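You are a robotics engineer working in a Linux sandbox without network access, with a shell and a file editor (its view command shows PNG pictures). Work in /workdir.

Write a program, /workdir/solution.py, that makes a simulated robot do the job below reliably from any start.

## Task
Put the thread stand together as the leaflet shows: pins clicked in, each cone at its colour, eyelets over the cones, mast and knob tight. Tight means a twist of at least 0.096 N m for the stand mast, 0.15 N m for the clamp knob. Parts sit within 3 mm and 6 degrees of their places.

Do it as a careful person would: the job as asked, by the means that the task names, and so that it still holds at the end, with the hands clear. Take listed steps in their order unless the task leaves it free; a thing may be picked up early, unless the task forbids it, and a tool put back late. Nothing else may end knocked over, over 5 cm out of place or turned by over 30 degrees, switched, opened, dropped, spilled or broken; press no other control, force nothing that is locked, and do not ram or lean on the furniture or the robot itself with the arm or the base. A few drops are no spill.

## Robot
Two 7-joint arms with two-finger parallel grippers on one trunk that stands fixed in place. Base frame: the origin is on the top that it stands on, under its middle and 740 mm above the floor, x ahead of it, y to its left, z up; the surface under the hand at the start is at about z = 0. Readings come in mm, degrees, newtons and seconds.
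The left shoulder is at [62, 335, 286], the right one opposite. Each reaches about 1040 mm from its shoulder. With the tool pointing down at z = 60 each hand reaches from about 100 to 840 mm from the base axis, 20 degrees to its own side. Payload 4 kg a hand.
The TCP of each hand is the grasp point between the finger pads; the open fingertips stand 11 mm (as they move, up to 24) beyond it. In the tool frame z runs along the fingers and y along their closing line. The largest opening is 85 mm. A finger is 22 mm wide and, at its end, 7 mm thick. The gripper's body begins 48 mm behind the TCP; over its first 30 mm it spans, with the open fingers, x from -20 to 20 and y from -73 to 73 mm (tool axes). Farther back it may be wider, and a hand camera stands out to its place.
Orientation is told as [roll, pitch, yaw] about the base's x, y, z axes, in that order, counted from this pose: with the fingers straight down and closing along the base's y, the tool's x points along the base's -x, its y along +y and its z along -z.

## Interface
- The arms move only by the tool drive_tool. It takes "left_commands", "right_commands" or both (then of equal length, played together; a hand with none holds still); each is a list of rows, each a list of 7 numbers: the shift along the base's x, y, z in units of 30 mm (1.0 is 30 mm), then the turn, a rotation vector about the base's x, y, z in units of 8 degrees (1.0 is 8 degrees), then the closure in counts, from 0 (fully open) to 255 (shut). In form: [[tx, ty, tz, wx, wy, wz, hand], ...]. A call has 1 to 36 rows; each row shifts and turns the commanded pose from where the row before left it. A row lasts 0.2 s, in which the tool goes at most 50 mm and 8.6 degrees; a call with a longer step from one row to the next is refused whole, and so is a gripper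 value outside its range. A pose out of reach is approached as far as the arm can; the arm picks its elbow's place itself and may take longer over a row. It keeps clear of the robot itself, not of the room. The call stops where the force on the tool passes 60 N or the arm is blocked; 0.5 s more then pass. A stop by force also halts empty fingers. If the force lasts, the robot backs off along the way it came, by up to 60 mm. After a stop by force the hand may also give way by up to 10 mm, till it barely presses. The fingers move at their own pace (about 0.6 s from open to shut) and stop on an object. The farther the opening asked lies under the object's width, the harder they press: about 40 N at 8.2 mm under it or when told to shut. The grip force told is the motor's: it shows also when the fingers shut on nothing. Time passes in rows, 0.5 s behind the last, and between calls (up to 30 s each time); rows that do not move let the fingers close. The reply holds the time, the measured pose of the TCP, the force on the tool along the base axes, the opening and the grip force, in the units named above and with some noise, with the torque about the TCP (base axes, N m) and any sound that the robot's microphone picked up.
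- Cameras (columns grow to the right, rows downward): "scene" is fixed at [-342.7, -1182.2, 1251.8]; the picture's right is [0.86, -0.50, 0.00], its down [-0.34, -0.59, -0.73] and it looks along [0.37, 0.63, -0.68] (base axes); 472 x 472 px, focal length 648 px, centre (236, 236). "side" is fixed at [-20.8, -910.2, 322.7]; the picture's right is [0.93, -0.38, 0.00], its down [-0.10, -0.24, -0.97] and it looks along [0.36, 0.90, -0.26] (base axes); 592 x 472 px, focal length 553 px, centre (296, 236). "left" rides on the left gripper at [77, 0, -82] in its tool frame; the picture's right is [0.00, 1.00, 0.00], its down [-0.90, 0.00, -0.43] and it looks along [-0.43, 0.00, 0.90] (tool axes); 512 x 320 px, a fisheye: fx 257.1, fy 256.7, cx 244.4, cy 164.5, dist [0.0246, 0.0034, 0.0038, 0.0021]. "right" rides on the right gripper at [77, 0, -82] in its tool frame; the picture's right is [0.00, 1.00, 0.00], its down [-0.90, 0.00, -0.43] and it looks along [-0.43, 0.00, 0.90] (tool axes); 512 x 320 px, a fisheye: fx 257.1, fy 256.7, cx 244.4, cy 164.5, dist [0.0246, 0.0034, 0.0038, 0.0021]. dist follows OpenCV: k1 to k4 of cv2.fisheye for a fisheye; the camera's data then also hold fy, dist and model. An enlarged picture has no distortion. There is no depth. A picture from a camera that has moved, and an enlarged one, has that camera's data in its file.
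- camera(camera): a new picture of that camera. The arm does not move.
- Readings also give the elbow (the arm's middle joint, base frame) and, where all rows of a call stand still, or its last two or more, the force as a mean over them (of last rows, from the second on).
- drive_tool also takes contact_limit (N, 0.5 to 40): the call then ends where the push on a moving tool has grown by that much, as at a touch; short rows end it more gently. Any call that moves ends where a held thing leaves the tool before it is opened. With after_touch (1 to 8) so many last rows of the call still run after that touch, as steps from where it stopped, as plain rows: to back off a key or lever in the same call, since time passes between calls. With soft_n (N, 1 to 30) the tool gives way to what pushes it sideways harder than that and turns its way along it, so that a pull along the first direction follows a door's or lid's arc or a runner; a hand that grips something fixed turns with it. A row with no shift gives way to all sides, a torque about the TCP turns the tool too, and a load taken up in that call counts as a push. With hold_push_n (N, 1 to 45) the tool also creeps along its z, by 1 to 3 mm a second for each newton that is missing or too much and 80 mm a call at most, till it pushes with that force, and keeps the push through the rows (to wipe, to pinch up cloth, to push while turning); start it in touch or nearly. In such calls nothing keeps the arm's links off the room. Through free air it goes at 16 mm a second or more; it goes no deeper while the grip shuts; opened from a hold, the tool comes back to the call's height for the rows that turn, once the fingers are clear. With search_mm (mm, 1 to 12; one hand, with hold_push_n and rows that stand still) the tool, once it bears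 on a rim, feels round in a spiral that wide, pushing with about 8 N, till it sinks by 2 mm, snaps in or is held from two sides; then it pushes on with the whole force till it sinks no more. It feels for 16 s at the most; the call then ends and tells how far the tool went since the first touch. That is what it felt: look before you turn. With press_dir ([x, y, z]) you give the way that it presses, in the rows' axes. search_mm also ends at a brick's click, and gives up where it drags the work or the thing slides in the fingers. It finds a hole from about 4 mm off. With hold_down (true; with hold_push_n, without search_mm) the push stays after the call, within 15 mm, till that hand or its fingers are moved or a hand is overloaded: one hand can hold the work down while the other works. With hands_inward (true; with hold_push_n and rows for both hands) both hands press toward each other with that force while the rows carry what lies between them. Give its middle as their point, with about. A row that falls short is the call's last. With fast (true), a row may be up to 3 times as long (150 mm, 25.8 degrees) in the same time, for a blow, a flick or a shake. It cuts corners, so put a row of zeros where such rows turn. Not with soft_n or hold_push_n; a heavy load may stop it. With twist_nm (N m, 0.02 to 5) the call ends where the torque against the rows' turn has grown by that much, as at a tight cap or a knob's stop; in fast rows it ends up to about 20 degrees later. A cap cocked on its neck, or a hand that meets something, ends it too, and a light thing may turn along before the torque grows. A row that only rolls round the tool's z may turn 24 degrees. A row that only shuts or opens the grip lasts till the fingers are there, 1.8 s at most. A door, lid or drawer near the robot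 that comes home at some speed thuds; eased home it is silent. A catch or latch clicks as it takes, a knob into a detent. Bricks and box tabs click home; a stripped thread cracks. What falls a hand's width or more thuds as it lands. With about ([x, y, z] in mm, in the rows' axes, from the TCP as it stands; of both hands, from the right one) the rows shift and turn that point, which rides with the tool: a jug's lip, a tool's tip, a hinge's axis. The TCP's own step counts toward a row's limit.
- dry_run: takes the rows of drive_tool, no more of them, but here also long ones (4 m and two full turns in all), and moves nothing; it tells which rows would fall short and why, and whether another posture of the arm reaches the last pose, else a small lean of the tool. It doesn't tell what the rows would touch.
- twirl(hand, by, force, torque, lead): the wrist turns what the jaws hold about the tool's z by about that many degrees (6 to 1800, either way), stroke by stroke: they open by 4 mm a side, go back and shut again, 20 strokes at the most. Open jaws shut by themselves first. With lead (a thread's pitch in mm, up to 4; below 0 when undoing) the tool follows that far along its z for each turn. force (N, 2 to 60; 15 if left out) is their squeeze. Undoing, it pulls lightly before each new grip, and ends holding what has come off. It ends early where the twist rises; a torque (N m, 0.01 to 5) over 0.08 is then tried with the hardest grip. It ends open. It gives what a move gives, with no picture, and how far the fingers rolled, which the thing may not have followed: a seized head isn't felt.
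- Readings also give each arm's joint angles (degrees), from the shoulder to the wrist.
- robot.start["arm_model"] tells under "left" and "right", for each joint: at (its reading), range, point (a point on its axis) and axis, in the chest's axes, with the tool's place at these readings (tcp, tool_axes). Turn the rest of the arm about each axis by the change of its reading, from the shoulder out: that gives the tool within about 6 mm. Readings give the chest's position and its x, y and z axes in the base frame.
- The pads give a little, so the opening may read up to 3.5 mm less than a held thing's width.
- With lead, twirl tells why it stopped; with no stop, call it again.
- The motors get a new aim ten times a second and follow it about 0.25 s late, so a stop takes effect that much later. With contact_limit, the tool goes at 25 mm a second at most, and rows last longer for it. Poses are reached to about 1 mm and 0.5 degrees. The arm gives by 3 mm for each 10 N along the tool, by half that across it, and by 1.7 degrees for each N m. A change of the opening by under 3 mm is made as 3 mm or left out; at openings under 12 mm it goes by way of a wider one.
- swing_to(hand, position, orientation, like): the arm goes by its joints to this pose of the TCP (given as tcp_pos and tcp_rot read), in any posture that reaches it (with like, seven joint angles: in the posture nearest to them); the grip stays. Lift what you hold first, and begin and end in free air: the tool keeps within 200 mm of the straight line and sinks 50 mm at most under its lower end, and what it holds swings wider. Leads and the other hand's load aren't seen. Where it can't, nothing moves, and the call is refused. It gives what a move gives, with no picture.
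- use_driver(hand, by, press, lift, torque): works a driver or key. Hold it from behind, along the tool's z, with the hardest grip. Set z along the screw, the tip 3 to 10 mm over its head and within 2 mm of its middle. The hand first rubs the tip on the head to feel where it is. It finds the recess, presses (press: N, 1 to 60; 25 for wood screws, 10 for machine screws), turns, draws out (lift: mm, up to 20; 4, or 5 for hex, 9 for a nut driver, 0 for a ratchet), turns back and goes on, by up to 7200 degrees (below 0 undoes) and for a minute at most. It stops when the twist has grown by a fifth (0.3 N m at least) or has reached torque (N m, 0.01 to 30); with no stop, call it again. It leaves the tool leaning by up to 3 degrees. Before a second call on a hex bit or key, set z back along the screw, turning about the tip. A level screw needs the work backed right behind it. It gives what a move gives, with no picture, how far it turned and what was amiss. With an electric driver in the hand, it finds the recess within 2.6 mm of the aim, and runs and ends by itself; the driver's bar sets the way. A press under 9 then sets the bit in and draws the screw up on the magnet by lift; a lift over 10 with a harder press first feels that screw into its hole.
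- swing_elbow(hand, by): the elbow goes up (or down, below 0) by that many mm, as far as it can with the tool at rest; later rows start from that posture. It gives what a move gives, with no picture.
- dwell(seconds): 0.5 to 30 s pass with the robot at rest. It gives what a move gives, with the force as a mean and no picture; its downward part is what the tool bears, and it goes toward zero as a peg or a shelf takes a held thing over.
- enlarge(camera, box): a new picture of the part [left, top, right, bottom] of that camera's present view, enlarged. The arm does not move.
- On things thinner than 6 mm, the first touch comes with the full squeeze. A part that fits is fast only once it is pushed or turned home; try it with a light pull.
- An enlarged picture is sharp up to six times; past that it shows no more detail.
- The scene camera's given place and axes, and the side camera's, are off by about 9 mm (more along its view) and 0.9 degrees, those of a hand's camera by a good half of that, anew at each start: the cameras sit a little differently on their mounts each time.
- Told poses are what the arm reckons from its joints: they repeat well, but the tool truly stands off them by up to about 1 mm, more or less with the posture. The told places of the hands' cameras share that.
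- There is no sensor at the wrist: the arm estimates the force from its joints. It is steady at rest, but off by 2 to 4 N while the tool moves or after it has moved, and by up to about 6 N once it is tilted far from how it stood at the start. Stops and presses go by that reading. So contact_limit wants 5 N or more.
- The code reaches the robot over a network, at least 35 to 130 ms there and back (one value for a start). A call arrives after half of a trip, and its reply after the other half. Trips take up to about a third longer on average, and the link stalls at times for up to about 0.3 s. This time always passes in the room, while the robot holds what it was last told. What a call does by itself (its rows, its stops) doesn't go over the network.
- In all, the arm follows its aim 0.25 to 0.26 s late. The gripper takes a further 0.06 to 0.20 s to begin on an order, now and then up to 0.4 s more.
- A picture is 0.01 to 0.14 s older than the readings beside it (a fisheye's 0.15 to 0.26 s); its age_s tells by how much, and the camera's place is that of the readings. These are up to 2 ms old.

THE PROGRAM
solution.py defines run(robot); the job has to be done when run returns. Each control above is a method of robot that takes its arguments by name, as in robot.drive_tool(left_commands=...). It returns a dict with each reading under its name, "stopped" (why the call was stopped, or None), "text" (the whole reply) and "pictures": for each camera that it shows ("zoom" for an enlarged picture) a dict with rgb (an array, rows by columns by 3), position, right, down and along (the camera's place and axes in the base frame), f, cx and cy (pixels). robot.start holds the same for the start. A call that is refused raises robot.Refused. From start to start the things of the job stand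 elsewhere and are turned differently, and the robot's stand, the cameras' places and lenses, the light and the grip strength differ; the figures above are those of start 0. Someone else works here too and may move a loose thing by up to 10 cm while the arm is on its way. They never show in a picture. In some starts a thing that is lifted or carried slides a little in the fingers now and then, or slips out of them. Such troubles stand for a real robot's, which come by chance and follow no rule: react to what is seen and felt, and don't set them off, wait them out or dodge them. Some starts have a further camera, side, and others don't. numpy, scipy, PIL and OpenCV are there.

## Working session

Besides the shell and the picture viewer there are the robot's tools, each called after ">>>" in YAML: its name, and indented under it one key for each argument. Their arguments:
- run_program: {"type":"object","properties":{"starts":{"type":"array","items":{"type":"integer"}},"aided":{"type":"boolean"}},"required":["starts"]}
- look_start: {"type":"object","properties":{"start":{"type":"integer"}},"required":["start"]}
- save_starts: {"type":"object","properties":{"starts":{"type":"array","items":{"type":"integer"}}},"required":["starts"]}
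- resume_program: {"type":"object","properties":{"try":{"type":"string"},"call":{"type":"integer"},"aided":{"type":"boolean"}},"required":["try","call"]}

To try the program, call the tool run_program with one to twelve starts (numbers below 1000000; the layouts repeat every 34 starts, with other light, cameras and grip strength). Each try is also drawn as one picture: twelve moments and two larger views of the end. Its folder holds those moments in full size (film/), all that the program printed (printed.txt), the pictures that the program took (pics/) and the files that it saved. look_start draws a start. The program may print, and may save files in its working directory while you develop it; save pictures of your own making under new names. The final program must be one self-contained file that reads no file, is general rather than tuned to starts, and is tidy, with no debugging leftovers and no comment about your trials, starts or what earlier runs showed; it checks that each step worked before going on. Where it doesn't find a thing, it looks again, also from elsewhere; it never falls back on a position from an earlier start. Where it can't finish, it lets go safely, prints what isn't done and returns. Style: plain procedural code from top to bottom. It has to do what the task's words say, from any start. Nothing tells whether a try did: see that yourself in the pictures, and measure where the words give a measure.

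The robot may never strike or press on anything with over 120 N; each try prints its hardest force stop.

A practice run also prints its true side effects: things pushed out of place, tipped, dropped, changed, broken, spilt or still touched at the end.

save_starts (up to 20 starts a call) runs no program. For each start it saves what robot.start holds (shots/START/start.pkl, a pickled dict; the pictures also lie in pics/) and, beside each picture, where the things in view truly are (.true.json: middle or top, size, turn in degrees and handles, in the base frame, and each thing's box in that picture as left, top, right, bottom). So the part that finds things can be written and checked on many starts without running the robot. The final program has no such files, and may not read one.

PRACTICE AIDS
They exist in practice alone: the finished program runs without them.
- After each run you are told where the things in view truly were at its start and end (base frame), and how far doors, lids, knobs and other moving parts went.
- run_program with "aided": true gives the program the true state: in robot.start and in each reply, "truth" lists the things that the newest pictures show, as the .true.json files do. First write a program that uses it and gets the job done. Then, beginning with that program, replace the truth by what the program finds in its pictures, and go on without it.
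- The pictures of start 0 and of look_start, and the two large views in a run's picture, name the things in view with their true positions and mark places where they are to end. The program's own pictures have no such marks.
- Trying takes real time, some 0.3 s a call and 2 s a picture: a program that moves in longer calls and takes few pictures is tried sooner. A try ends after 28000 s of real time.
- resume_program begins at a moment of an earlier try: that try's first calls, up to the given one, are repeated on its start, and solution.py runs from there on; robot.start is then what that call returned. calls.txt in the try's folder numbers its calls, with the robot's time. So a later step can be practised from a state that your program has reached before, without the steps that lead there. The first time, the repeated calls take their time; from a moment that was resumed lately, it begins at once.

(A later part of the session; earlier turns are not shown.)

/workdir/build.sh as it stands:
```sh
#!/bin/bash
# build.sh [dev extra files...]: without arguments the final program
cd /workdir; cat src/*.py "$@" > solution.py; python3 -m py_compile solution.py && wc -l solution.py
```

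>>> run_program:
  starts: [158,164,166,168,169,170,171,172,173,174]

```text
start 158: the program ran to its end; ended at 4574 s after 2075 calls; force stops 0; side effects: none; picture: runs/053_start158/film.png
truly, at the start (base frame, mm): stand base middle [289.0, -37.0, 17.0], turned -92.0 degrees; felt pad middle [561.0, -452.0, 5.0], turned 43.0 degrees; cone insert middle [503.0, 460.0, 22.0], turned 71.0 degrees; thread cone middle [598.0, 453.0, 54.0], turned -28.0 degrees; felt pad middle [197.0, -301.0, 5.0], turned 57.0 degrees; cone insert middle [241.0, 216.0, 22.0], turned -64.0 degrees; thread cone middle [361.0, 258.0, 54.0], turned -67.0 degrees; felt pad middle [413.0, -258.0, 5.0], turned -19.0 degrees; cone insert middle [554.0, 246.0, 22.0], turned 166.0 degrees; thread cone middle [209.0, 317.0, 54.0], turned 85.0 degrees; felt pad middle [310.0, -459.0, 5.0], turned 128.0 degrees; cone insert middle [473.0, 393.0, 22.0], turned 130.0 degrees; thread cone middle [443.0, 269.0, 54.0], turned -1.0 degrees; guide bar middle [472.0, 41.0, 5.0], turned -75.0 degrees; spool pin middle [495.0, -210.0, 56.0], turned 0.0 degrees; spool pin middle [495.0, -255.0, 56.0], turned 0.0 degrees
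truly, at the end (base frame, mm): stand base middle [289.0, -37.0, 17.0], turned -92.0 degrees; felt pad middle [277.0, 3.0, 25.0], turned 100.0 degrees; cone insert middle [277.0, 3.0, 51.0], turned -29.0 degrees; thread cone middle [280.0, 82.0, 83.0], turned -62.0 degrees; felt pad middle [271.0, -156.0, 25.0], turned 39.0 degrees; cone insert middle [271.0, -156.0, 51.0], turned -88.0 degrees; thread cone middle [277.0, 3.0, 83.0], turned -117.0 degrees; felt pad middle [280.0, 83.0, 25.0], turned 24.0 degrees; cone insert middle [280.0, 83.0, 51.0], turned 127.0 degrees; thread cone middle [273.0, -76.0, 83.0], turned 69.0 degrees; felt pad middle [274.0, -77.0, 25.0], turned -152.0 degrees; cone insert middle [273.0, -76.0, 51.0], turned 66.0 degrees; thread cone middle [271.0, -156.0, 83.0], turned -48.0 degrees; guide bar middle [306.0, -38.0, 225.0], turned -92.0 degrees; spool pin middle [280.0, 83.0, 55.0], turned -32.0 degrees; spool pin middle [277.0, 3.0, 55.0], turned -32.0 degrees
the pin at the blue mark: the pin slipped out of the right hand; the pin at the blue mark: the pin is not where it was; the pin at the blue mark: the pin is not where it was; the pin at the blue mark: the pin is not where it was; the pin at the blue mark: the pin is not where it was; the pin at the blue mark: the pin slipped out of the left hand; the pad at the red mark: the fingers did not get hold of the pad; the pad at the yellow mark: the pad slipped out of the right hand; the pad at the yel real 5199

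start 164: the program ran to its end; ended at 1821 s after 955 calls; force stops 0; side effects: none; picture: runs/053_start164/film.png
truly, at the start (base frame, mm): stand base middle [338.0, 22.0, 17.0], turned -89.0 degrees; felt pad middle [187.0, -97.0, 5.0], turned -31.0 degrees; cone insert middle [156.0, 409.0, 22.0], turned 121.0 degrees; thread cone middle [452.0, 505.0, 54.0], turned -24.0 degrees; felt pad middle [409.0, -479.0, 5.0], turned 16.0 degrees; cone insert middle [571.0, 344.0, 22.0], turned -19.0 degrees; thread cone middle [348.0, 289.0, 54.0], turned -23.0 degrees; felt pad middle [90.0, -176.0, 5.0], turned -54.0 degrees; cone insert middle [209.0, 203.0, 22.0], turned 120.0 degrees; thread cone middle [258.0, 305.0, 54.0], turned 167.0 degrees; felt pad middle [333.0, -253.0, 5.0], turned -172.0 degrees; cone insert middle [442.0, 398.0, 22.0], turned -172.0 degrees; thread cone middle [469.0, 286.0, 54.0], turned -10.0 degrees; guide bar middle [463.0, 44.0, 5.0], turned -93.0 degrees; spool pin middle [495.0, -160.0, 56.0], turned 0.0 degrees; spool pin middle [495.0, -205.0, 56.0], turned 0.0 degrees
truly, at the end (base frame, mm): stand base middle [338.0, 22.0, 17.0], turned -89.0 degrees; felt pad middle [325.0, -18.0, 25.0], turned -15.0 degrees; cone insert middle [326.0, -98.0, 51.0], turned 32.0 degrees; thread cone middle [322.0, 141.0, 83.0], turned -82.0 degrees; felt pad middle [323.0, 142.0, 25.0], turned 106.0 degrees; cone insert middle [324.0, 61.0, 51.0], turned -153.0 degrees; thread cone middle [325.0, 61.0, 83.0], turned 26.0 degrees; felt pad middle [326.0, -99.0, 25.0], turned -70.0 degrees; cone insert middle [325.0, -18.0, 51.0], turned 75.0 degrees; thread cone middle [325.0, -18.0, 83.0], turned 153.0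 degrees; felt pad middle [324.0, 61.0, 25.0], turned -171.0 degrees; cone insert middle [323.0, 142.0, 51.0], turned 85.0 degrees; thread cone middle [325.0, -98.0, 83.0], turned -84.0 degrees; guide bar middle [355.0, 21.0, 225.0], turned -89.0 degrees; spool pin middle [322.0, 141.0, 55.0], turned -29.0 degrees; spool pin middle [323.0, 61.0, 55.0], turned -29.0 degrees
the pad at the red mark: the pad slipped out of the right hand; the green cone: the green cone slipped out of the left hand; the knob: the left hand has no clear way; the knob: the left hand did not get there: it fell short; the knob: the left hand did not get there: it fell short; the knob: the left hand has no clear way real 2757

start 166: the program ran to its end; ended at 1446 s after 726 calls; force stops 0; side effects: none; picture: runs/053_start166/film.png
truly, at the start (base frame, mm): stand base middle [347.0, -127.0, 17.0], turned -91.0 degrees; felt pad middle [220.0, -240.0, 5.0], turned -124.0 degrees; cone insert middle [532.0, 122.0, 22.0], turned 65.0 degrees; thread cone middle [346.0, 351.0, 54.0], turned -70.0 degrees; felt pad middle [323.0, -464.0, 5.0], turned -17.0 degrees; cone insert middle [142.0, 233.0, 22.0], turned 160.0 degrees; thread cone middle [416.0, 110.0, 54.0], turned -79.0 degrees; felt pad middle [373.0, -374.0, 5.0], turned -81.0 degrees; cone insert middle [438.0, 322.0, 22.0], turned -88.0 degrees; thread cone middle [241.0, 180.0, 54.0], turned 28.0 degrees; felt pad middle [300.0, -621.0, 5.0], turned -109.0 degrees; cone insert middle [243.0, -13.0, 22.0], turned 4.0 degrees; thread cone middle [380.0, 192.0, 54.0], turned -104.0 degrees; guide bar middle [464.0, -100.0, 5.0], turned -90.0 degrees; spool pin middle [495.0, -310.0, 56.0], turned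 0.0 degrees; spool pin middle [495.0, -355.0, 56.0], turned 0.0 degrees
truly, at the end (base frame, mm): stand base middle [347.0, -127.0, 17.0], turned -91.0 degrees; felt pad middle [332.0, -248.0, 25.0], turned -140.0 degrees; cone insert middle [335.0, -7.0, 51.0], turned 18.0 degrees; thread cone middle [335.0, -7.0, 83.0], turned -116.0 degrees; felt pad middle [333.0, -167.0, 25.0], turned 55.0 degrees; cone insert middle [332.0, -248.0, 51.0], turned -155.0 degrees; thread cone middle [334.0, -88.0, 83.0], turned -110.0 degrees; felt pad middle [334.0, -88.0, 25.0], turned -35.0 degrees; cone insert middle [333.0, -87.0, 51.0], turned -149.0 degrees; thread cone middle [334.0, -167.0, 83.0], turned 12.0 degrees; felt pad middle [335.0, -7.0, 25.0], turned -35.0 degrees; cone insert middle [333.0, -168.0, 51.0], turned 108.0 degrees; thread cone middle [331.0, -247.0, 83.0], turned -105.0 degrees; guide bar middle [364.0, -129.0, 225.0], turned -90.0 degrees; spool pin middle [334.0, -87.0, 55.0], turned 36.0 degrees; spool pin middle [335.0, -7.0, 55.0], turned 134.0 degrees
the green cone: the green cone is not where it was real 2075

start 168: the program ran to its end; ended at 1391 s after 710 calls; force stops 0; side effects: none; picture: runs/053_start168/film.png
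truly, at the start (base frame, mm): stand base middle [335.0, 30.0, 17.0], turned -90.0 degrees; felt pad middle [386.0, -452.0, 5.0], turned -177.0 degrees; cone insert middle [185.0, 44.0, 22.0], turned -110.0 degrees; thread cone middle [467.0, 467.0, 54.0], turned 5.0 degrees; felt pad middle [108.0, -105.0, 5.0], turned 44.0 degrees; cone insert middle [151.0, 323.0, 22.0], turned -8.0 degrees; thread cone middle [457.0, 240.0, 54.0], turned 4.0 degrees; felt pad middle [212.0, -87.0, 5.0], turned 83.0 degrees; cone insert middle [337.0, 319.0, 22.0], turned 31.0 degrees; thread cone middle [370.0, 430.0, 54.0], turned 123.0 degrees; felt pad middle [410.0, -349.0, 5.0], turned 113.0 degrees; cone insert middle [185.0, 173.0, 22.0], turned -41.0 degrees; thread cone middle [472.0, 334.0, 54.0], turned 127.0 degrees; guide bar middle [458.0, 51.0, 5.0], turned -89.0 degrees; spool pin middle [495.0, -160.0, 56.0], turned 0.0 degrees; spool pin middle [495.0, -205.0, 56.0], turned 0.0 degrees
truly, at the end (base frame, mm): stand base middle [336.0, 30.0, 17.0], turned -90.0 degrees; felt pad middle [322.0, 150.0, 25.0], turned -103.0 degrees; cone insert middle [322.0, 150.0, 51.0], turned -126.0 degrees; thread cone middle [322.0, 150.0, 83.0], turned -41.0 degrees; felt pad middle [321.0, -90.0, 25.0], turned 73.0 degrees; cone insert middle [321.0, -90.0, 51.0], turned 67.0 degrees; thread cone middle [321.0, 69.0, 83.0], turned 4.0 degrees; felt pad middle [322.0, 70.0, 25.0], turned 53.0 degrees; cone insert middle [322.0, -10.0, 51.0], turned -14.0 degrees; thread cone middle [322.0, -10.0, 83.0], turned 44.0 degrees; felt pad middle [322.0, -10.0, 25.0], turned -52.0 degrees; cone insert middle [322.0, 70.0, 51.0], turned -56.0 degrees; thread cone middle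 [322.0, -90.0, 83.0], turned 65.0 degrees; guide bar middle [352.0, 29.0, 225.0], turned -90.0 degrees; spool pin middle [322.0, 150.0, 55.0], turned -30.0 degrees; spool pin middle [322.0, 70.0, 55.0], turned -30.0 degrees
 real 2299

start 169: the program ran to its end; ended at 1042 s after 545 calls; force stops 0; side effects: none; picture: runs/053_start169/film.png
truly, at the start (base frame, mm): stand base middle [289.0, 30.0, 17.0], turned -89.0 degrees; felt pad middle [295.0, -303.0, 5.0], turned 160.0 degrees; cone insert middle [233.0, 448.0, 22.0], turned -87.0 degrees; thread cone middle [397.0, 416.0, 54.0], turned -10.0 degrees; felt pad middle [347.0, -202.0, 5.0], turned 152.0 degrees; cone insert middle [192.0, 254.0, 22.0], turned -100.0 degrees; thread cone middle [323.0, 265.0, 54.0], turned -90.0 degrees; felt pad middle [86.0, -182.0, 5.0], turned -93.0 degrees; cone insert middle [129.0, -3.0, 22.0], turned -24.0 degrees; thread cone middle [180.0, 371.0, 54.0], turned -27.0 degrees; felt pad middle [310.0, -433.0, 5.0], turned -164.0 degrees; cone insert middle [136.0, 162.0, 22.0], turned -163.0 degrees; thread cone middle [422.0, 283.0, 54.0], turned -40.0 degrees; guide bar middle [427.0, 53.0, 5.0], turned -90.0 degrees; spool pin middle [445.0, -160.0, 56.0], turned 0.0 degrees; spool pin middle [445.0, -205.0, 56.0], turned 0.0 degrees
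truly, at the end (base frame, mm): stand base middle [289.0, 30.0, 17.0], turned -89.0 degrees; felt pad middle [289.0, -306.0, 5.0], turned 159.0 degrees; cone insert middle [233.0, 448.0, 22.0], turned -87.0 degrees; thread cone middle [397.0, 416.0, 54.0], turned -10.0 degrees; felt pad middle [381.0, -218.0, 5.0], turned 160.0 degrees; cone insert middle [192.0, 254.0, 22.0], turned -100.0 degrees; thread cone middle [323.0, 265.0, 54.0], turned -90.0 degrees; felt pad middle [86.0, -182.0, 5.0], turned -93.0 degrees; cone insert middle [129.0, -3.0, 22.0], turned -24.0 degrees; thread cone middle [180.0, 371.0, 54.0], turned -27.0 degrees; felt pad middle [273.0, 150.0, 25.0], turned -101.0 degrees; cone insert middle [136.0, 162.0, 22.0], turned -163.0 degrees; thread cone middle [422.0, 283.0, 54.0], turned -40.0 degrees; guide bar middle [427.0, 53.0, 5.0], turned -90.0 degrees; spool pin middle [273.0, 150.0, 55.0], turned -28.0 degrees; spool pin middle [274.0, 70.0, 55.0], turned -41.0 degrees
the pad at the red mark: the fingers did not get hold of the pad; the pad at the red mark: the fingers did not get hold of the pad; the pad at the red mark: the fingers did not get hold of the pad; the pad at the green mark: the fingers did not get hold of the pad; the pad at the green mark: the pad slipped out of the left hand; the pad at the green mark: the fingers did not get hold of the pad; the pad at the green mark: the fingers did not get hold of the pad; the pad at the green mark: the fi real 828

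start 170: the program ran to its end; ended at 1756 s after 888 calls; force stops 0; side effects: none; picture: runs/053_start170/film.png
truly, at the start (base frame, mm): stand base middle [216.0, 14.0, 17.0], turned 52.0 degrees; felt pad middle [388.0, -282.0, 5.0], turned -48.0 degrees; cone insert middle [240.0, 320.0, 22.0], turned 89.0 degrees; thread cone middle [425.0, 405.0, 54.0], turned -7.0 degrees; felt pad middle [217.0, -375.0, 5.0], turned -36.0 degrees; cone insert middle [210.0, 241.0, 22.0], turned -120.0 degrees; thread cone middle [564.0, 153.0, 54.0], turned 84.0 degrees; felt pad middle [211.0, -244.0, 5.0], turned -50.0 degrees; cone insert middle [464.0, 321.0, 22.0], turned 19.0 degrees; thread cone middle [256.0, 397.0, 54.0], turned -129.0 degrees; felt pad middle [330.0, -455.0, 5.0], turned 40.0 degrees; cone insert middle [537.0, 298.0, 22.0], turned -7.0 degrees; thread cone middle [446.0, 186.0, 54.0], turned 76.0 degrees; guide bar middle [460.0, -2.0, 5.0], turned -94.0 degrees; spool pin middle [495.0, -210.0, 56.0], turned 0.0 degrees; spool pin middle [495.0, -255.0, 56.0], turned 0.0 degrees
truly, at the end (base frame, mm): stand base middle [216.0, 15.0, 17.0], turned 52.0 degrees; felt pad middle [153.0, -89.0, 25.0], turned 20.0 degrees; cone insert middle [251.0, 38.0, 51.0], turned 111.0 degrees; thread cone middle [154.0, -89.0, 83.0], turned -105.0 degrees; felt pad middle [301.0, 101.0, 25.0], turned -14.0 degrees; cone insert middle [203.0, -26.0, 51.0], turned -126.0 degrees; thread cone middle [202.0, -26.0, 83.0], turned 2.0 degrees; felt pad middle [252.0, 38.0, 25.0], turned -58.0 degrees; cone insert middle [301.0, 101.0, 51.0], turned 164.0 degrees; thread cone middle [251.0, 37.0, 83.0], turned 118.0 degrees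; felt pad middle [203.0, -25.0, 25.0], turned 137.0 degrees; cone insert middle [154.0, -88.0, 51.0], turned -94.0 degrees; thread cone middle [300.0, 101.0, 83.0], turned -7.0 degrees; guide bar middle [203.0, 25.0, 225.0], turned 53.0 degrees; spool pin middle [154.0, -89.0, 55.0], turned -23.0 degrees; spool pin middle [203.0, -26.0, 55.0], turned -38.0 degrees
the insert at the green mark: the insert slipped out of the left hand; the insert at the green mark: the insert is not where it was real 2628

start 171: the program ran to its end; ended at 1455 s after 712 calls; force stops 0; side effects: none; picture: runs/053_start171/film.png
truly, at the start (base frame, mm): stand base middle [288.0, 71.0, 17.0], turned -90.0 degrees; felt pad middle [74.0, -197.0, 5.0], turned 18.0 degrees; cone insert middle [305.0, 367.0, 22.0], turned -55.0 degrees; thread cone middle [469.0, 471.0, 54.0], turned -38.0 degrees; felt pad middle [180.0, -327.0, 5.0], turned -16.0 degrees; cone insert middle [150.0, 93.0, 22.0], turned -27.0 degrees; thread cone middle [266.0, 293.0, 54.0], turned 8.0 degrees; felt pad middle [218.0, -211.0, 5.0], turned 3.0 degrees; cone insert middle [150.0, 1.0, 22.0], turned -178.0 degrees; thread cone middle [168.0, 283.0, 54.0], turned 26.0 degrees; felt pad middle [112.0, -79.0, 5.0], turned -171.0 degrees; cone insert middle [150.0, 374.0, 22.0], turned -102.0 degrees; thread cone middle [430.0, 311.0, 54.0], turned -108.0 degrees; guide bar middle [416.0, 30.0, 5.0], turned 84.0 degrees; spool pin middle [445.0, -160.0, 56.0], turned 0.0 degrees; spool pin middle [445.0, -205.0, 56.0], turned 0.0 degrees
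truly, at the end (base frame, mm): stand base middle [288.0, 71.0, 17.0], turned -91.0 degrees; felt pad middle [273.0, -50.0, 25.0], turned -72.0 degrees; cone insert middle [275.0, 111.0, 51.0], turned -146.0 degrees; thread cone middle [276.0, 190.0, 83.0], turned -84.0 degrees; felt pad middle [274.0, 31.0, 25.0], turned -94.0 degrees; cone insert middle [276.0, 190.0, 51.0], turned -26.0 degrees; thread cone middle [274.0, 111.0, 83.0], turned 38.0 degrees; felt pad middle [276.0, 191.0, 25.0], turned 33.0 degrees; cone insert middle [274.0, 31.0, 51.0], turned -149.0 degrees; thread cone middle [274.0, 31.0, 83.0], turned 71.0 degrees; felt pad middle [274.0, 111.0, 25.0], turned -139.0 degrees; cone insert middle [273.0, -50.0, 51.0], turned 168.0 degrees; thread cone middle [273.0, -49.0, 83.0], turned -169.0 degrees; guide bar middle [305.0, 70.0, 225.0], turned -90.0 degrees; spool pin middle [275.0, 191.0, 55.0], turned -30.0 degrees; spool pin middle [274.0, 111.0, 55.0], turned -30.0 degrees
the insert at the green mark: the insert is not where it was real 2393

start 172: the program ran to its end; ended at 1477 s after 762 calls; force stops 0; side effects: none; picture: runs/053_start172/film.png
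truly, at the start (base frame, mm): stand base middle [335.0, 80.0, 17.0], turned -90.0 degrees; felt pad middle [290.0, -293.0, 5.0], turned -124.0 degrees; cone insert middle [204.0, 188.0, 22.0], turned -39.0 degrees; thread cone middle [366.0, 535.0, 54.0], turned 103.0 degrees; felt pad middle [625.0, -297.0, 5.0], turned 156.0 degrees; cone insert middle [154.0, 277.0, 22.0], turned 62.0 degrees; thread cone middle [366.0, 306.0, 54.0], turned 84.0 degrees; felt pad middle [354.0, -183.0, 5.0], turned -168.0 degrees; cone insert middle [196.0, 123.0, 22.0], turned -46.0 degrees; thread cone middle [163.0, 434.0, 54.0], turned -14.0 degrees; felt pad middle [285.0, -439.0, 5.0], turned -68.0 degrees; cone insert middle [280.0, 294.0, 22.0], turned 51.0 degrees; thread cone middle [476.0, 302.0, 54.0], turned 166.0 degrees; guide bar middle [470.0, 108.0, 5.0], turned -87.0 degrees; spool pin middle [495.0, -110.0, 56.0], turned 0.0 degrees; spool pin middle [495.0, -155.0, 56.0], turned 0.0 degrees
truly, at the end (base frame, mm): stand base middle [335.0, 80.0, 17.0], turned -90.0 degrees; felt pad middle [322.0, 120.0, 25.0], turned -109.0 degrees; cone insert middle [321.0, 120.0, 51.0], turned -54.0 degrees; thread cone middle [321.0, 200.0, 83.0], turned 42.0 degrees; felt pad middle [322.0, -39.0, 25.0], turned -151.0 degrees; cone insert middle [322.0, -40.0, 51.0], turned 143.0 degrees; thread cone middle [320.0, 120.0, 83.0], turned 24.0 degrees; felt pad middle [321.0, 201.0, 25.0], turned -153.0 degrees; cone insert middle [321.0, 201.0, 51.0], turned -62.0 degrees; thread cone middle [321.0, 40.0, 83.0], turned -117.0 degrees; felt pad middle [322.0, 41.0, 25.0], turned 24.0 degrees; cone insert middle [322.0, 41.0, 51.0], turned 67.0 degrees; thread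 cone middle [323.0, -41.0, 83.0], turned 111.0 degrees; guide bar middle [352.0, 80.0, 225.0], turned -91.0 degrees; spool pin middle [321.0, 200.0, 55.0], turned -30.0 degrees; spool pin middle [321.0, 120.0, 55.0], turned -30.0 degrees
the pad at the red mark: the fingers did not get hold of the pad; the pad at the red mark: the pad is not where it was; the knob: the guide bar is 1.3 degrees askew real 2582

start 173: the program ran to its end; ended at 1528 s after 766 calls; force stops 0; side effects: none; picture: runs/053_start173/film.png
truly, at the start (base frame, mm): stand base middle [333.0, -21.0, 17.0], turned -91.0 degrees; felt pad middle [270.0, -363.0, 5.0], turned 56.0 degrees; cone insert middle [166.0, 115.0, 22.0], turned -168.0 degrees; thread cone middle [460.0, 515.0, 54.0], turned -154.0 degrees; felt pad middle [406.0, -267.0, 5.0], turned 120.0 degrees; cone insert middle [190.0, 347.0, 22.0], turned -64.0 degrees; thread cone middle [457.0, 182.0, 54.0], turned -89.0 degrees; felt pad middle [675.0, -408.0, 5.0], turned 36.0 degrees; cone insert middle [201.0, 248.0, 22.0], turned -8.0 degrees; thread cone middle [275.0, 447.0, 54.0], turned 72.0 degrees; felt pad middle [136.0, -58.0, 5.0], turned 132.0 degrees; cone insert middle [405.0, 415.0, 22.0], turned 35.0 degrees; thread cone middle [421.0, 285.0, 54.0], turned -147.0 degrees; guide bar middle [461.0, 6.0, 5.0], turned -87.0 degrees; spool pin middle [495.0, -210.0, 56.0], turned 0.0 degrees; spool pin middle [495.0, -255.0, 56.0], turned 0.0 degrees
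truly, at the end (base frame, mm): stand base middle [333.0, -21.0, 17.0], turned -91.0 degrees; felt pad middle [317.0, -140.0, 25.0], turned 143.0 degrees; cone insert middle [319.0, 19.0, 51.0], turned 176.0 degrees; thread cone middle [321.0, 99.0, 83.0], turned 130.0 degrees; felt pad middle [320.0, 19.0, 25.0], turned 162.0 degrees; cone insert middle [316.0, -140.0, 51.0], turned 40.0 degrees; thread cone middle [320.0, 19.0, 83.0], turned -136.0 degrees; felt pad middle [321.0, 100.0, 25.0], turned 92.0 degrees; cone insert middle [318.0, -60.0, 51.0], turned -24.0 degrees; thread cone middle [317.0, -60.0, 83.0], turned -19.0 degrees; felt pad middle [318.0, -61.0, 25.0], turned 147.0 degrees; cone insert middle [321.0, 100.0, 51.0], turned -42.0 degrees; thread cone middle [316.0, -140.0, 83.0], turned 152.0 degrees; guide bar middle [349.0, -22.0, 225.0], turned -90.0 degrees; spool pin middle [321.0, 99.0, 55.0], turned -31.0 degrees; spool pin middle [320.0, 19.0, 55.0], turned -31.0 degrees
the pad at the blue mark: the pad slipped out of the right hand real 2250

start 174: the program ran to its end; ended at 1575 s after 808 calls; force stops 0; side effects: none; picture: runs/053_start174/film.png
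truly, at the start (base frame, mm): stand base middle [304.0, 101.0, 17.0], turned -78.0 degrees; felt pad middle [387.0, -127.0, 5.0], turned -77.0 degrees; cone insert middle [606.0, 329.0, 22.0], turned 113.0 degrees; thread cone middle [506.0, 515.0, 54.0], turned 61.0 degrees; felt pad middle [364.0, -243.0, 5.0], turned 33.0 degrees; cone insert middle [479.0, 409.0, 22.0], turned -65.0 degrees; thread cone middle [467.0, 245.0, 54.0], turned -5.0 degrees; felt pad middle [149.0, -385.0, 5.0], turned -172.0 degrees; cone insert middle [219.0, 345.0, 22.0], turned 115.0 degrees; thread cone middle [302.0, 494.0, 54.0], turned -104.0 degrees; felt pad middle [413.0, -363.0, 5.0], turned -154.0 degrees; cone insert middle [539.0, 332.0, 22.0], turned 60.0 degrees; thread cone middle [418.0, 338.0, 54.0], turned -10.0 degrees; guide bar middle [470.0, 64.0, 5.0], turned 82.0 degrees; spool pin middle [495.0, -160.0, 56.0], turned 0.0 degrees; spool pin middle [495.0, -205.0, 56.0], turned 0.0 degrees
truly, at the end (base frame, mm): stand base middle [304.0, 101.0, 17.0], turned -78.0 degrees; felt pad middle [266.0, 216.0, 25.0], turned -52.0 degrees; cone insert middle [299.0, 60.0, 51.0], turned 96.0 degrees; thread cone middle [266.0, 216.0, 83.0], turned -1.0 degrees; felt pad middle [283.0, 138.0, 25.0], turned 46.0 degrees; cone insert middle [283.0, 138.0, 51.0], turned -145.0 degrees; thread cone middle [283.0, 137.0, 83.0], turned -38.0 degrees; felt pad middle [315.0, -19.0, 25.0], turned 167.0 degrees; cone insert middle [315.0, -19.0, 51.0], turned 110.0 degrees; thread cone middle [298.0, 60.0, 83.0], turned 179.0 degrees; felt pad middle [299.0, 60.0, 25.0], turned 54.0 degrees; cone insert middle [266.0, 216.0, 51.0], turned 26.0 degrees; thread cone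 middle [315.0, -20.0, 83.0], turned -65.0 degrees; guide bar middle [321.0, 104.0, 225.0], turned -78.0 degrees; spool pin middle [266.0, 216.0, 55.0], turned -18.0 degrees; spool pin middle [282.0, 137.0, 55.0], turned -33.0 degrees
the yellow cone: the yellow cone slipped out of the left hand; the blue cone: the blue cone slipped out of the left hand real 2547
```

```bash
cd /workdir && ./build.sh; grep -n "ease\|PRINT\|PICK pad" runs/053_start169/log.txt | cut -c1-150 | tail -60; echo; grep -n "ease" runs/053_start158/log.txt | cut -c1-100
```

```text
2182 solution.py
161:[213 316] PICK pad left [ 347.2 -201.8    0. ] yaw,pitch [135.  -0.]
167:[225 339]   ease 3 53.2 0.5
168:[227 342] PRINT the pad at the red mark: the fingers did not get hold of the pad
182:[240 378] PICK pad left [ 347.8 -202.5    0. ] yaw,pitch [45. -0.]
188:[253 404] PRINT the pad at the red mark: the fingers did not get hold of the pad
204:[269 444] PICK pad left [ 295.6 -302.5    0. ] yaw,pitch [105.  -0.]
210:[281 468] PRINT the pad at the red mark: the fingers did not get hold of the pad
224:[294 501] PICK pad right [ 310.  -431.8    0. ] yaw,pitch [165.  -5.]
230:[306 522]   ease 1 53.5 2.2
248:[332 562] PICK pad left [ 350.3 -205.     0. ] yaw,pitch [150.  -0.]
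254:[346 589]   ease 3 53.5 0.4
255:[348 592] PRINT the pad at the green mark: the fingers did not get hold of the pad
270:[364 632] PICK pad left [ 350.6 -206.7    0. ] yaw,pitch [30. -0.]
276:[377 656]   ease 2 53.2 1.4
278:[381 662] PRINT the pad at the green mark: the pad slipped out of the left hand
289:[394 698] PICK pad left [ 349.2 -206.7    0. ] yaw,pitch [45. -0.]
295:[405 721] PRINT the pad at the green mark: the fingers did not get hold of the pad
306:[418 757] PICK pad left [ 353.1 -211.1    0. ] yaw,pitch [105.  -0.]
312:[430 781] PRINT the pad at the green mark: the fingers did not get hold of the pad
325:[446 820] PICK pad left [ 365.4 -208.7    0. ] yaw,pitch [180.  -0.]
331:[458 845] PRINT the pad at the green mark: the fingers did not get hold of the pad
342:[471 880] PICK pad left [ 365.5 -211.5    0. ] yaw,pitch [45. -0.]
348:[482 903] PRINT the pad at the green mark: the fingers did not get hold of the pad
359:[495 938] PICK pad left [ 376.9 -223.6    0. ] yaw,pitch [150.  -0.]
365:[511 965]   ease 2 53.5 1.1
367:[514 969] PRINT the pad at the green mark: the pad slipped out of the left hand
380:[530 1009] PICK pad left [ 381.8 -216.7    0. ] yaw,pitch [165.  -0.]
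386:[541 1033] PRINT the pad at the green mark: the fingers did not get hold of the pad
392:[545 1042] PRINT not done: the pad at the green mark, the pad at the yellow mark, the pad at the blue mark, the insert at the red mark, the insert

830:[1490 3314]   ease 3 53.1 0.5
851:[1518 3365]   ease 2 53.5 3.0
874:[1552 3416]   ease 2 54.1 2.8
896:[1588 3470]   ease 3 52.8 1.2
913:[1613 3512]   ease 1 54.1 2.7
953:[1681 3643]   ease 1 53.5 1.7
```

```bash
cd /workdir && for f in runs/04[59]_start*/log.txt runs/053_start*/log.txt; do echo -n "$(echo $f | sed 's/runs.//;s/.log.txt//;s/start//'): "; grep -h "  ease" $f | sed 's/.*ease //' | tr '\n' '|'; echo -n "  firm pin: "; grep -h -m1 "picked" $f | sed 's/.*op //;s/ q.*//'; done; cat dev/x14.py
```

```text
045_142: 1 53.4 2.5|1 53.4 2.4|1 53.4 3.0|1 53.4 2.0|  firm pin: 8.2/36.5
045_143: 1 53.2 2.8|3 53.2 1.3|1 53.2 2.2|1 54.0 2.6|1 54.0 2.6|  firm pin: 8.0/43.8
045_144: 1 53.7 2.0|1 53.2 1.5|1 53.2 1.3|1 53.7 2.4|  firm pin: 7.9/35.5
045_145: 1 53.6 2.4|1 53.6 1.9|1 53.6 2.0|1 53.6 1.1|  firm pin: 7.9/42.5
045_146: 1 53.2 1.8|1 54.0 1.6|1 53.5 1.6|1 53.5 2.2|  firm pin: 8.1/43.3
045_147: 1 54.0 2.1|1 53.6 1.8|1 54.0 2.0|1 54.0 2.1|  firm pin: 8.0/23.9
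045_148: 1 53.6 2.4|1 53.6 2.5|1 54.0 2.2|3 53.2 0.3|1 53.6 2.8|  firm pin: 8.0/35.0
045_149: 1 54.0 2.3|1 54.0 2.4|1 53.5 2.3|1 53.5 2.1|  firm pin: 8.1/37.6
045_150: 1 53.6 2.2|1 53.6 1.4|1 53.6 1.2|2 53.6 1.8|  firm pin: 8.1/29.9
045_151: 2 53.6 1.5|1 53.6 1.8|1 54.0 1.6|1 54.0 1.6|1 54.0 1.4|1 53.6 1.9|  firm pin: 8.0/23.9
049_152: 2 53.7 2.9|1 53.7 2.6|1 53.7 2.9|1 53.2 2.4|  firm pin: 7.9/40.5
049_153: 1 53.6 1.9|1 54.0 2.1|1 53.6 1.8|1 53.6 1.9|  firm pin: 8.0/42.8
049_154: 1 53.8 2.2|1 53.8 2.7|1 53.8 2.5|1 54.1 2.6|  firm pin: 8.0/38.4
049_155: 2 53.2 2.5|2 54.3 1.1|2 54.0 2.9|1 53.6 4.9|1 54.0 2.6|1 53.6 2.2|  firm pin: 8.0/21.9
049_156: 1 53.9 2.0|1 53.7 1.6|1 53.7 1.9|1 53.2 1.6|  firm pin: 7.9/42.0
049_157: 1 54.0 1.9|1 54.4 2.0|3 54.0 1.8|3 53.6 0.7|1 53.6 1.4|  firm pin: 8.0/31.0
049_39: 1 54.0 2.8|1 53.6 1.7|1 54.0 2.7|1 53.6 5.7|  firm pin: 8.1/38.6
049_73: 1 54.0 2.9|2 54.3 1.9|2 54.7 3.2|1 53.6 3.3|1 54.0 3.3|1 54.3 2.7|2 54.0 3.0|  firm pin: 8.0/24.6
053_158: 3 53.1 0.5|2 53.5 3.0|2 54.1 2.8|3 52.8 1.2|1 54.1 2.7|1 53.5 1.7|  firm pin: 7.9/26.3
053_164: 2 53.1 5.8|1 54.1 1.9|1 53.6 2.4|1 53.6 2.0|2 53.6 1.8|  firm pin: 8.1/29.0
053_166: 1 53.6 2.3|1 53.6 1.8|1 53.3 1.5|1 53.6 2.3|  firm pin: 8.1/32.3
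053_168: 2 54.0 2.5|1 53.6 2.3|1 53.6 1.9|1 53.6 2.2|  firm pin: 8.0/32.1
053_169: 3 53.2 0.5|1 53.5 2.2|3 53.5 0.4|2 53.2 1.4|2 53.5 1.1|  firm pin: 8.1/29.5
053_170: 1 54.0 2.7|1 54.0 2.8|1 54.0 2.7|1 54.0 2.6|  firm pin: 8.1/30.7
053_171: 1 53.6 1.4|1 53.3 1.8|1 53.3 2.1|1 54.1 1.2|  firm pin: 8.1/35.4
053_172: 3 53.1 0.3|1 54.0 2.7|1 53.7 2.7|1 53.7 2.5|1 53.7 1.8|  firm pin: 8.1/37.7
053_173: 1 53.2 2.4|2 52.9 3.0|1 54.0 2.2|1 54.3 2.2|1 54.0 1.6|2 54.0 1.9|  firm pin: 8.1/32.1
053_174: 1 53.3 2.1|1 53.5 2.6|2 53.5 3.3|1 53.5 2.7|  firm pin: 7.9/36.9


def dev_run(robot):
    job={'robot':robot,'now':robot.start,'heard':'','things':[],'aim':dict.fromkeys(HANDS),'closure':{'left':0.,'right':closure_for(74)}}; h='right'; out=[]
    def go(o,n=1):
        for _ in range(n):
            r=set_opening(job,h,o); out.append(f"{o}>{r[h+'_opening']}/{r[h+'_gripper_force']}z{r[h+'_force'][2]:.0f}")
    def pic(tag): cv2.imwrite(tag+'.png',robot.camera(camera=h)['pictures'][h]['rgb'][...,::-1])
    def flush(tag): log(tag,job['now'][h+'_tcp_pos'],' '.join(out)); out.clear()
    J['job']=job; pic('a0')
    go(0); pic('a1'); go(53,3); pic('a2'); go(49.5); go(53); go(46); go(53); pic('a3'); flush('A')
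    go(74,2); pic('a4'); go(58); go(54.5); go(51); go(47); go(53);  flush('B')
    go(74); go(45); go(53); flush('C'); go(74); go(0); go(47); go(50); go(53); flush('D')
    for dz in (1.5,-2.5):
        go(74); drive(job,h,[shifted(aimed_pose(job,h),dz*UP)],still=2); go(0); go(53); go(64); go(0); go(53); flush(f'dz{dz}')
    go(74); drive(job,h,[shifted(aimed_pose(job,h),1.*UP)],still=2)
    for dx in (2.,-4.):
        go(74); drive(job,h,[shifted(aimed_pose(job,h),A([dx,0,0]))],still=2); go(0); go(53); go(64); go(0); go(53); flush(f'dx{dx}')
    go(74)
```

```bash
cd /workdir && sed -n '155,190p;204,212p;224,234p;248,256p;270,279p' runs/053_start169/log.txt | cut -c1-210; grep mount runs/053_start169/log.txt
```

```text
[206 304] plan pad seat 10.3 None cpu 0
[206 304] plan pad seat 10.3 None cpu 0
[207 304]    dry_r r [278.5 -90.2 164. ] [   0.    -0.1 -133.4] F[-2.1 -0.9  0.5] op 23.5/0.1 q[26, 15, -25, 120, 9, 46, -11] ['every row is in reach']
[209 309]    dry_r l [297.8 496.1 470.8] [   0.     0.  -144.8] F[1.4 0.6 0. ] op 85.1/0.2 q[14, -4, 45, 79, 3, 103, -4] ['every row is in reach']
[211 313]    swing l [379.7 446.2 430.2] [  -0.1    0.1 -160.1] F[0.6 0.4 0.4] op 85.1/0.1 q[-14, 3, 6, 80, 0, 96, 0] []
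[212 313]    dry_r r [ 345.4 -380.4  470.8] [  0.1   0.  169.9] F[0.1 0.  1.1] op 23.5/0.0 q[-7, -2, 2, 78, 0, 103, 0] ['every row is in reach']
[213 316] PICK pad left [ 347.2 -201.8    0. ] yaw,pitch [135.  -0.]
[214 316]    dry_r l [379.6 446.2 430.3] [  -0.2    0.1 -160.1] F[0.5 0.4 0.1] op 85.1/0.1 q[-14, 3, 6, 80, 0, 96, 0] ['every row is in reach']
[216 323] fit pad [ 346.5 -201.1    0. ] 0.0 d [-0.7  0.7  0. ] share 0.94
[217 328]    drive l [ 347.4 -201.7   35.4] [  0.5  -0.3 135.1] F[0.9 0.  0.2] op 74.5/0.0 q[52, 57, -19, 68, 18, 56, -28] []
[220 331] fit pad [ 346.2 -201.     0. ] 0.0 d [-0.3  0.2  0. ] share 0.87
[221 333]    drive l [ 346.5 -200.6   23.6] [  0.5  -0.3 135.1] F[ 0.2 -0.5  0.2] op 74.5/0.0 q[52, 58, -18, 69, 18, 55, -28] []
[225 339]   ease 3 53.2 0.5
[227 342] PRINT the pad at the red mark: the fingers did not get hold of the pad
[227 342]   at attempt > stack_part > fetch > take_part > take_up > pick > pick 
[227 342] FIND AGAIN pad
[228 342]    dry_r l [ 346.6 -201.2   84.6] [  0.3   0.1 135.1] F[ 0.6 -0.1 -0.9] op 74.5/0.1 q[52, 53, -19, 67, 17, 61, -27] ['every row is in reach']
[230 349]    dry_r r [ 298.2 -495.7  470.6] [ -0.3  -0.1 145.2] F[ 0.4 -0.4  0.8] op 23.5/0.1 q[-19, -2, 15, 78, 0, 103, 0] ['every row is in reach']
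[233 352]    dry_r r [ 294.  -290.9  313.1] [-15.   -1.1 109.3] F[-1.3 -1.5 -0.4] op 85.1/0.1 q[-15, -20, -10, 122, -12, 64, -61] ['every row is in reach']
[236 357]    dry_r r [ 401.5 -175.6  324.7] [   0.    -0.2 -155.9] F[-0.2 -0.4  0.5] op 85.1/0.2 q[5, 10, -22, 92, 4, 78, -4] ['every row is in reach']
[238 361] SPOTF pad (array([ 347.8, -202.5,    0. ]), 0, 0) 0.91 cpu 10
[238 361]   found pad table [ 347.8 -202.5    0. ] 0
[238 361] plan pad seat 12.9 left cpu 0
[238 361] plan pad seat 12.9 None cpu 0
[238 361] plan pad seat 12.9 None cpu 0
[238 361] plan pad seat 12.9 None cpu 0
[239 361]    dry_r r [ 244.4 -181.2  313.7] [ 15.2  -1.2 -60.7] F[-0.3 -1.1 -1.1] op 85.1/0.0 q[17, -21, -16, 122, -4, 63, 87] ['every row is in reach']
[240 378] PICK pad left [ 347.8 -202.5    0. ] yaw,pitch [45. -0.]
[241 378]    dry_r l [345.5 381.4 469.7] [  -0.2   -0.3 -170.2] F[ 1.   0.4 -0.7] op 85.1/0.1 q[-9, -2, 0, 78, 0, 103, 0] ['every row is in reach']
[243 385] fit pad [ 347.2 -201.2    0. ] 0.0 d [-0.6  1.3  0. ] share 0.90
[244 390]    drive l [ 347.9 -201.1   36.7] [ 0.2  0.1 44.9] F[0.2 0.2 0.2] op 73.9/0.1 q[47, 59, -30, 68, 30, 59, 54] []
[249 395] fit pad [ 347.3 -201.1    0. ] 0.0 d [0.1 0.1 0. ] share 0.80
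[250 397]    drive l [ 347.2 -201.2   24.1] [ 0.2  0.1 44.9] F[0.3 0.6 1.1] op 73.9/0.1 q[47, 60, -30, 68, 30, 58, 54] []
[253 404] PRINT the pad at the red mark: the fingers did not get hold of the pad
[253 404]   at attempt > stack_part > fetch > take_part > take_up > pick > pick 
[253 404] FIND AGAIN pad
[269 444] PICK pad left [ 295.6 -302.5    0. ] yaw,pitch [105.  -0.]
[270 444]    dry_r l [345.7 379.8 469.6] [  -0.3   -0.1 -169.8] F[ 0.9 -0.3 -0.4] op 85.1/0.1 q[-9, -2, 0, 78, 0, 103, 0] ['every row is in reach']
[272 451] fit pad [ 295.  -301.5    0. ] 0.0 d [-0.6  1.   0. ] share 0.86
[273 457]    drive l [ 295.2 -300.3   37. ] [  0.    0.2 105.2] F[1.1 0.5 0.7] op 74.5/0.0 q[62, 66, -22, 46, 22, 69, -4] []
[276 459] fit pad [ 295.4 -301.3    0. ] 0.0 d [0.3 0.1 0. ] share 0.70
[277 461]    drive l [ 295.6 -301.6   24.8] [  0.    0.2 105.2] F[ 1.1  0.1 -0.2] op 74.5/0.1 q[62, 67, -22, 46, 22, 68, -4] []
[281 468] PRINT the pad at the red mark: the fingers did not get hold of the pad
[281 468]   at attempt > stack_part > fetch > take_part > take_up > pick > pick 
[281 468] FIND AGAIN pad
[294 501] PICK pad right [ 310.  -431.8    0. ] yaw,pitch [165.  -5.]
[295 501]    dry_r r [ 282.6 -242.7  325.4] [  0.    0.2 -77.9] F[ 0.3 -0.7 -0.1] op 85.1/0.1 q[-4, -9, -20, 111, -3, 78, 86] ['every row is in reach']
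[297 506] fit pad [ 309.9 -432.4    0. ] 0.0 d [-0.1 -0.6  0. ] share 0.99
[298 512]    drive r [ 311.8 -432.6   35.1] [  0.   -5.1 165. ] F[-1.4  0.   1.7] op 74.5/0.0 q[-21, 30, 0, 133, 1, 20, 5] []
[303 516] fit pad [ 309.4 -432.1    0. ] 0.0 d [-0.5  0.3  0. ] share 0.95
[304 518]    drive r [ 310.6 -432.4   24.6] [  0.   -5.1 165. ] F[-1.2  2.1  2.6] op 74.5/0.0 q[-21, 32, 0, 134, 1, 17, 5] []
[306 522]   ease 1 53.5 2.2
[309 526] held pad [ 0.8 -0.3 24.1] d [-0.2 -0.3 -0.5] tilt -0.0 share 0.99 op 53.5 
[309 526]   picked r [ 310.8 -432.9  119.8] [  0.1  -5.  165.1] F[-1.1  1.4 -2.4] op 53.5/1.5 q[-22, 16, 0, 129, 1, 39, 6]
[310 526]    dry_r r [ 310.8 -432.9  119.8] [  0.1  -5.  165.1] F[-1.1  1.4 -2.4] op 53.5/1.5 q[-22, 16, 0, 129, 1, 39, 6] ['every row is in reach']
[312 533] fit base [275.5  29.8   0.2] -88.6 d [0.2 0.2 0. ] share 0.99
[332 562] PICK pad left [ 350.3 -205.     0. ] yaw,pitch [150.  -0.]
[333 562]    dry_r l [297.6 496.1 470.6] [   0.1   -0.1 -145.2] F[ 0.9  0.1 -0.6] op 85.1/0.1 q[-20, -2, 13, 78, 0, 103, 0] ['every row is in reach']
[336 571] fit pad [ 349.3 -203.8    0. ] 0.0 d [-1.   1.2  0. ] share 0.92
[337 576]    drive l [ 349.2 -202.8   36.6] [  0.2  -0.2 150.3] F[0.9 0.1 0.3] op 74.5/0.2 q[54, 56, -13, 68, 13, 56, -40] []
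[340 578] fit pad [ 349.1 -203.9    0. ] 0.0 d [-0.2 -0.1  0. ] share 0.79
[341 581]    drive l [ 348.7 -204.    24.5] [  0.2  -0.2 150.3] F[ 1.2 -0.2  0.1] op 74.5/0.0 q[54, 57, -13, 68, 13, 55, -40] []
[346 589]   ease 3 53.5 0.4
[348 592] PRINT the pad at the green mark: the fingers did not get hold of the pad
[348 592]   at attempt > stack_part > fetch > take_part > take_up > pick > pick 
[364 632] PICK pad left [ 350.6 -206.7    0. ] yaw,pitch [30. -0.]
[365 632]    dry_r l [345.1 380.8 469.3] [   0.1    0.1 -170.1] F[ 0.7  0.5 -0.8] op 85.1/0.1 q[-7, -2, 2, 79, 0, 103, 0] ['every row is in reach']
[367 639] fit pad [ 350.1 -205.4    0. ] 0.0 d [-0.6  1.3  0. ] share 0.94
[368 644]    drive l [ 351.4 -205.    36.9] [ 0.1  0.  29.9] F[ 0.8 -0.5  0.6] op 74.5/0.1 q[47, 60, -30, 67, 30, 60, 69] []
[370 645] fit pad [ 350.3 -205.3    0. ] 0.0 d [0.2 0.2 0. ] share 0.75
[371 648]    drive l [ 350.6 -204.8   24. ] [ 0.1  0.  29.9] F[ 0.7  0.4 -0.5] op 74.5/0.1 q[47, 61, -30, 67, 31, 59, 69] []
[377 656]   ease 2 53.2 1.4
[380 660] held pad [ 2.5 -2.2 13. ] d [  2.3  -2.2 -11. ] tilt 26.0 share 0.21 op 52.9 
[381 662] PRINT the pad at the green mark: the pad slipped out of the left hand
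[381 662]   at attempt > stack_part > fetch > take_part > take_up > pick > pick > lead > check_hold 
[63 82] mount right 1 [ 0.  -0.5  5.2  0.1  0.6  0.1] [270.5  29.7   0. ] 0.05
[63 82] mount right 3 [ 4.7 -2.1  4.2  0.1  0.4  0.4] [275.3  29.6   0. ] 0.10
[63 82] mount right 8 [ 5.  -3.4  3.9 -0.1  0.3  0.6] [275.4  29.6   0. ] 0.18
[89 117] mount left 1 [ 0.   0.5 -6.2  0.2  0.1  0. ] [282.4  22.2   0. ] 0.03
[89 117] mount left 3 [ 1.   8.3 -1.7 -0.1  0.1  0.4] [274.2  30.4   0. ] 0.12
[89 117] mount left 8 [-0.7  8.9 -1.8  0.   0.3  0.5] [274.3  30.1   0. ] 0.40
```

```bash
cd /workdir && ls runs/053_start169/pics | sed -n '1,400p' | grep png | tr '\n' ' ' | cut -c1-1800; ls runs/053_start169/o2*.jpg | tr '\n' ' ' | sed 's/runs.053_start169.//g'; sed -n '213,228p;240,254p' runs/053_start169/calls.txt | tr '\n' ';'
```

```text
000_left.png 000_right.png 000_scene.png 000_side.png 001_left.png 002_right.png 013_left.png 017_left.png 020_left.png 024_left.png 033_right.png 037_right.png 040_right.png 044_right.png 050_zoom.png 054_zoom.png 057_zoom.png 061_zoom.png 064_zoom.png 068_zoom.png 071_zoom.png 075_zoom.png 082_zoom.png 085_zoom.png 089_zoom.png 092_zoom.png 096_zoom.png 099_zoom.png 103_zoom.png 106_zoom.png 113_zoom.png 119_zoom.png 126_zoom.png 129_zoom.png 130_zoom.png 133_zoom.png 149_zoom.png 152_zoom.png 158_zoom.png 161_zoom.png 162_zoom.png 165_zoom.png 181_zoom.png 185_zoom.png 190_zoom.png 194_zoom.png 195_zoom.png 197_zoom.png 213_zoom.png 216_zoom.png 221_zoom.png 224_zoom.png 225_zoom.png 227_zoom.png 249_zoom.png 254_zoom.png 267_zoom.png 270_zoom.png 273_zoom.png 279_zoom.png 286_zoom.png 296_zoom.png 299_zoom.png 305_zoom.png 311_zoom.png 315_zoom.png 326_zoom.png 329_zoom.png 333_zoom.png 338_zoom.png 345_zoom.png 351_zoom.png 354_zoom.png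 355_zoom.png 357_zoom.png 367_zoom.png 372_zoom.png 379_zoom.png 384_zoom.png 397_zoom.png 401_zoom.png 407_zoom.png 412_zoom.png 416_zoom.png 426_zoom.png 432_zoom.png 436_zoom.png 439_zoom.png 444_zoom.png 449_zoom.png 458_zoom.png 461_zoom.png 464_zoom.png 470_zoom.png 474_zoom.png 485_zoom.png 488_zoom.png 494_zoom.png 499_zoom.png 505_zoom.png 514_zoom.png 517_zoom.png 520_zoom.png 526_zoom.png 530_zoom.png 539_zoom.png 542_zoom.png 545_zoom.png 551_zoom.png 553_zoom.png 566_zoom.png 572_zoom.png 576_zoom.png 582_zoom.png 587_zoom.png 591_zoom.png 
o216_pad.jpg o220_pad.jpg o238_spot.jpg o243_pad.jpg o249_pad.jpg o267_spot.jpg o272_pad.jpg o276_pad.jpg o292_spot.jpg o297_pad.jpg 213 315.8 s drive_tool;214 315.9 s dry_run;215 323.1 s drive_tool;216 323.1 s enlarge;217 328.3 s drive_tool;218 329.4 s drive_tool;219 330.6 s drive_tool;220 330.7 s enlarge;221 332.8 s drive_tool;222 334.4 s drive_tool;223 336.4 s drive_tool;224 337.7 s drive_tool;225 339.1 s drive_tool;226 340.8 s drive_tool;227 342.4 s drive_tool;228 342.5 s dry_run;240 377.9 s drive_tool;241 378.0 s dry_run;242 384.7 s drive_tool;243 384.8 s enlarge;244 390.0 s drive_tool;245 391.1 s drive_tool;246 392.3 s drive_tool;247 393.4 s drive_tool;248 394.6 s drive_tool;249 394.6 s enlarge;250 396.8 s drive_tool;251 399.2 s drive_tool;252 402.0 s drive_tool;253 403.5 s drive_tool;254 403.6 s dry_run;
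```

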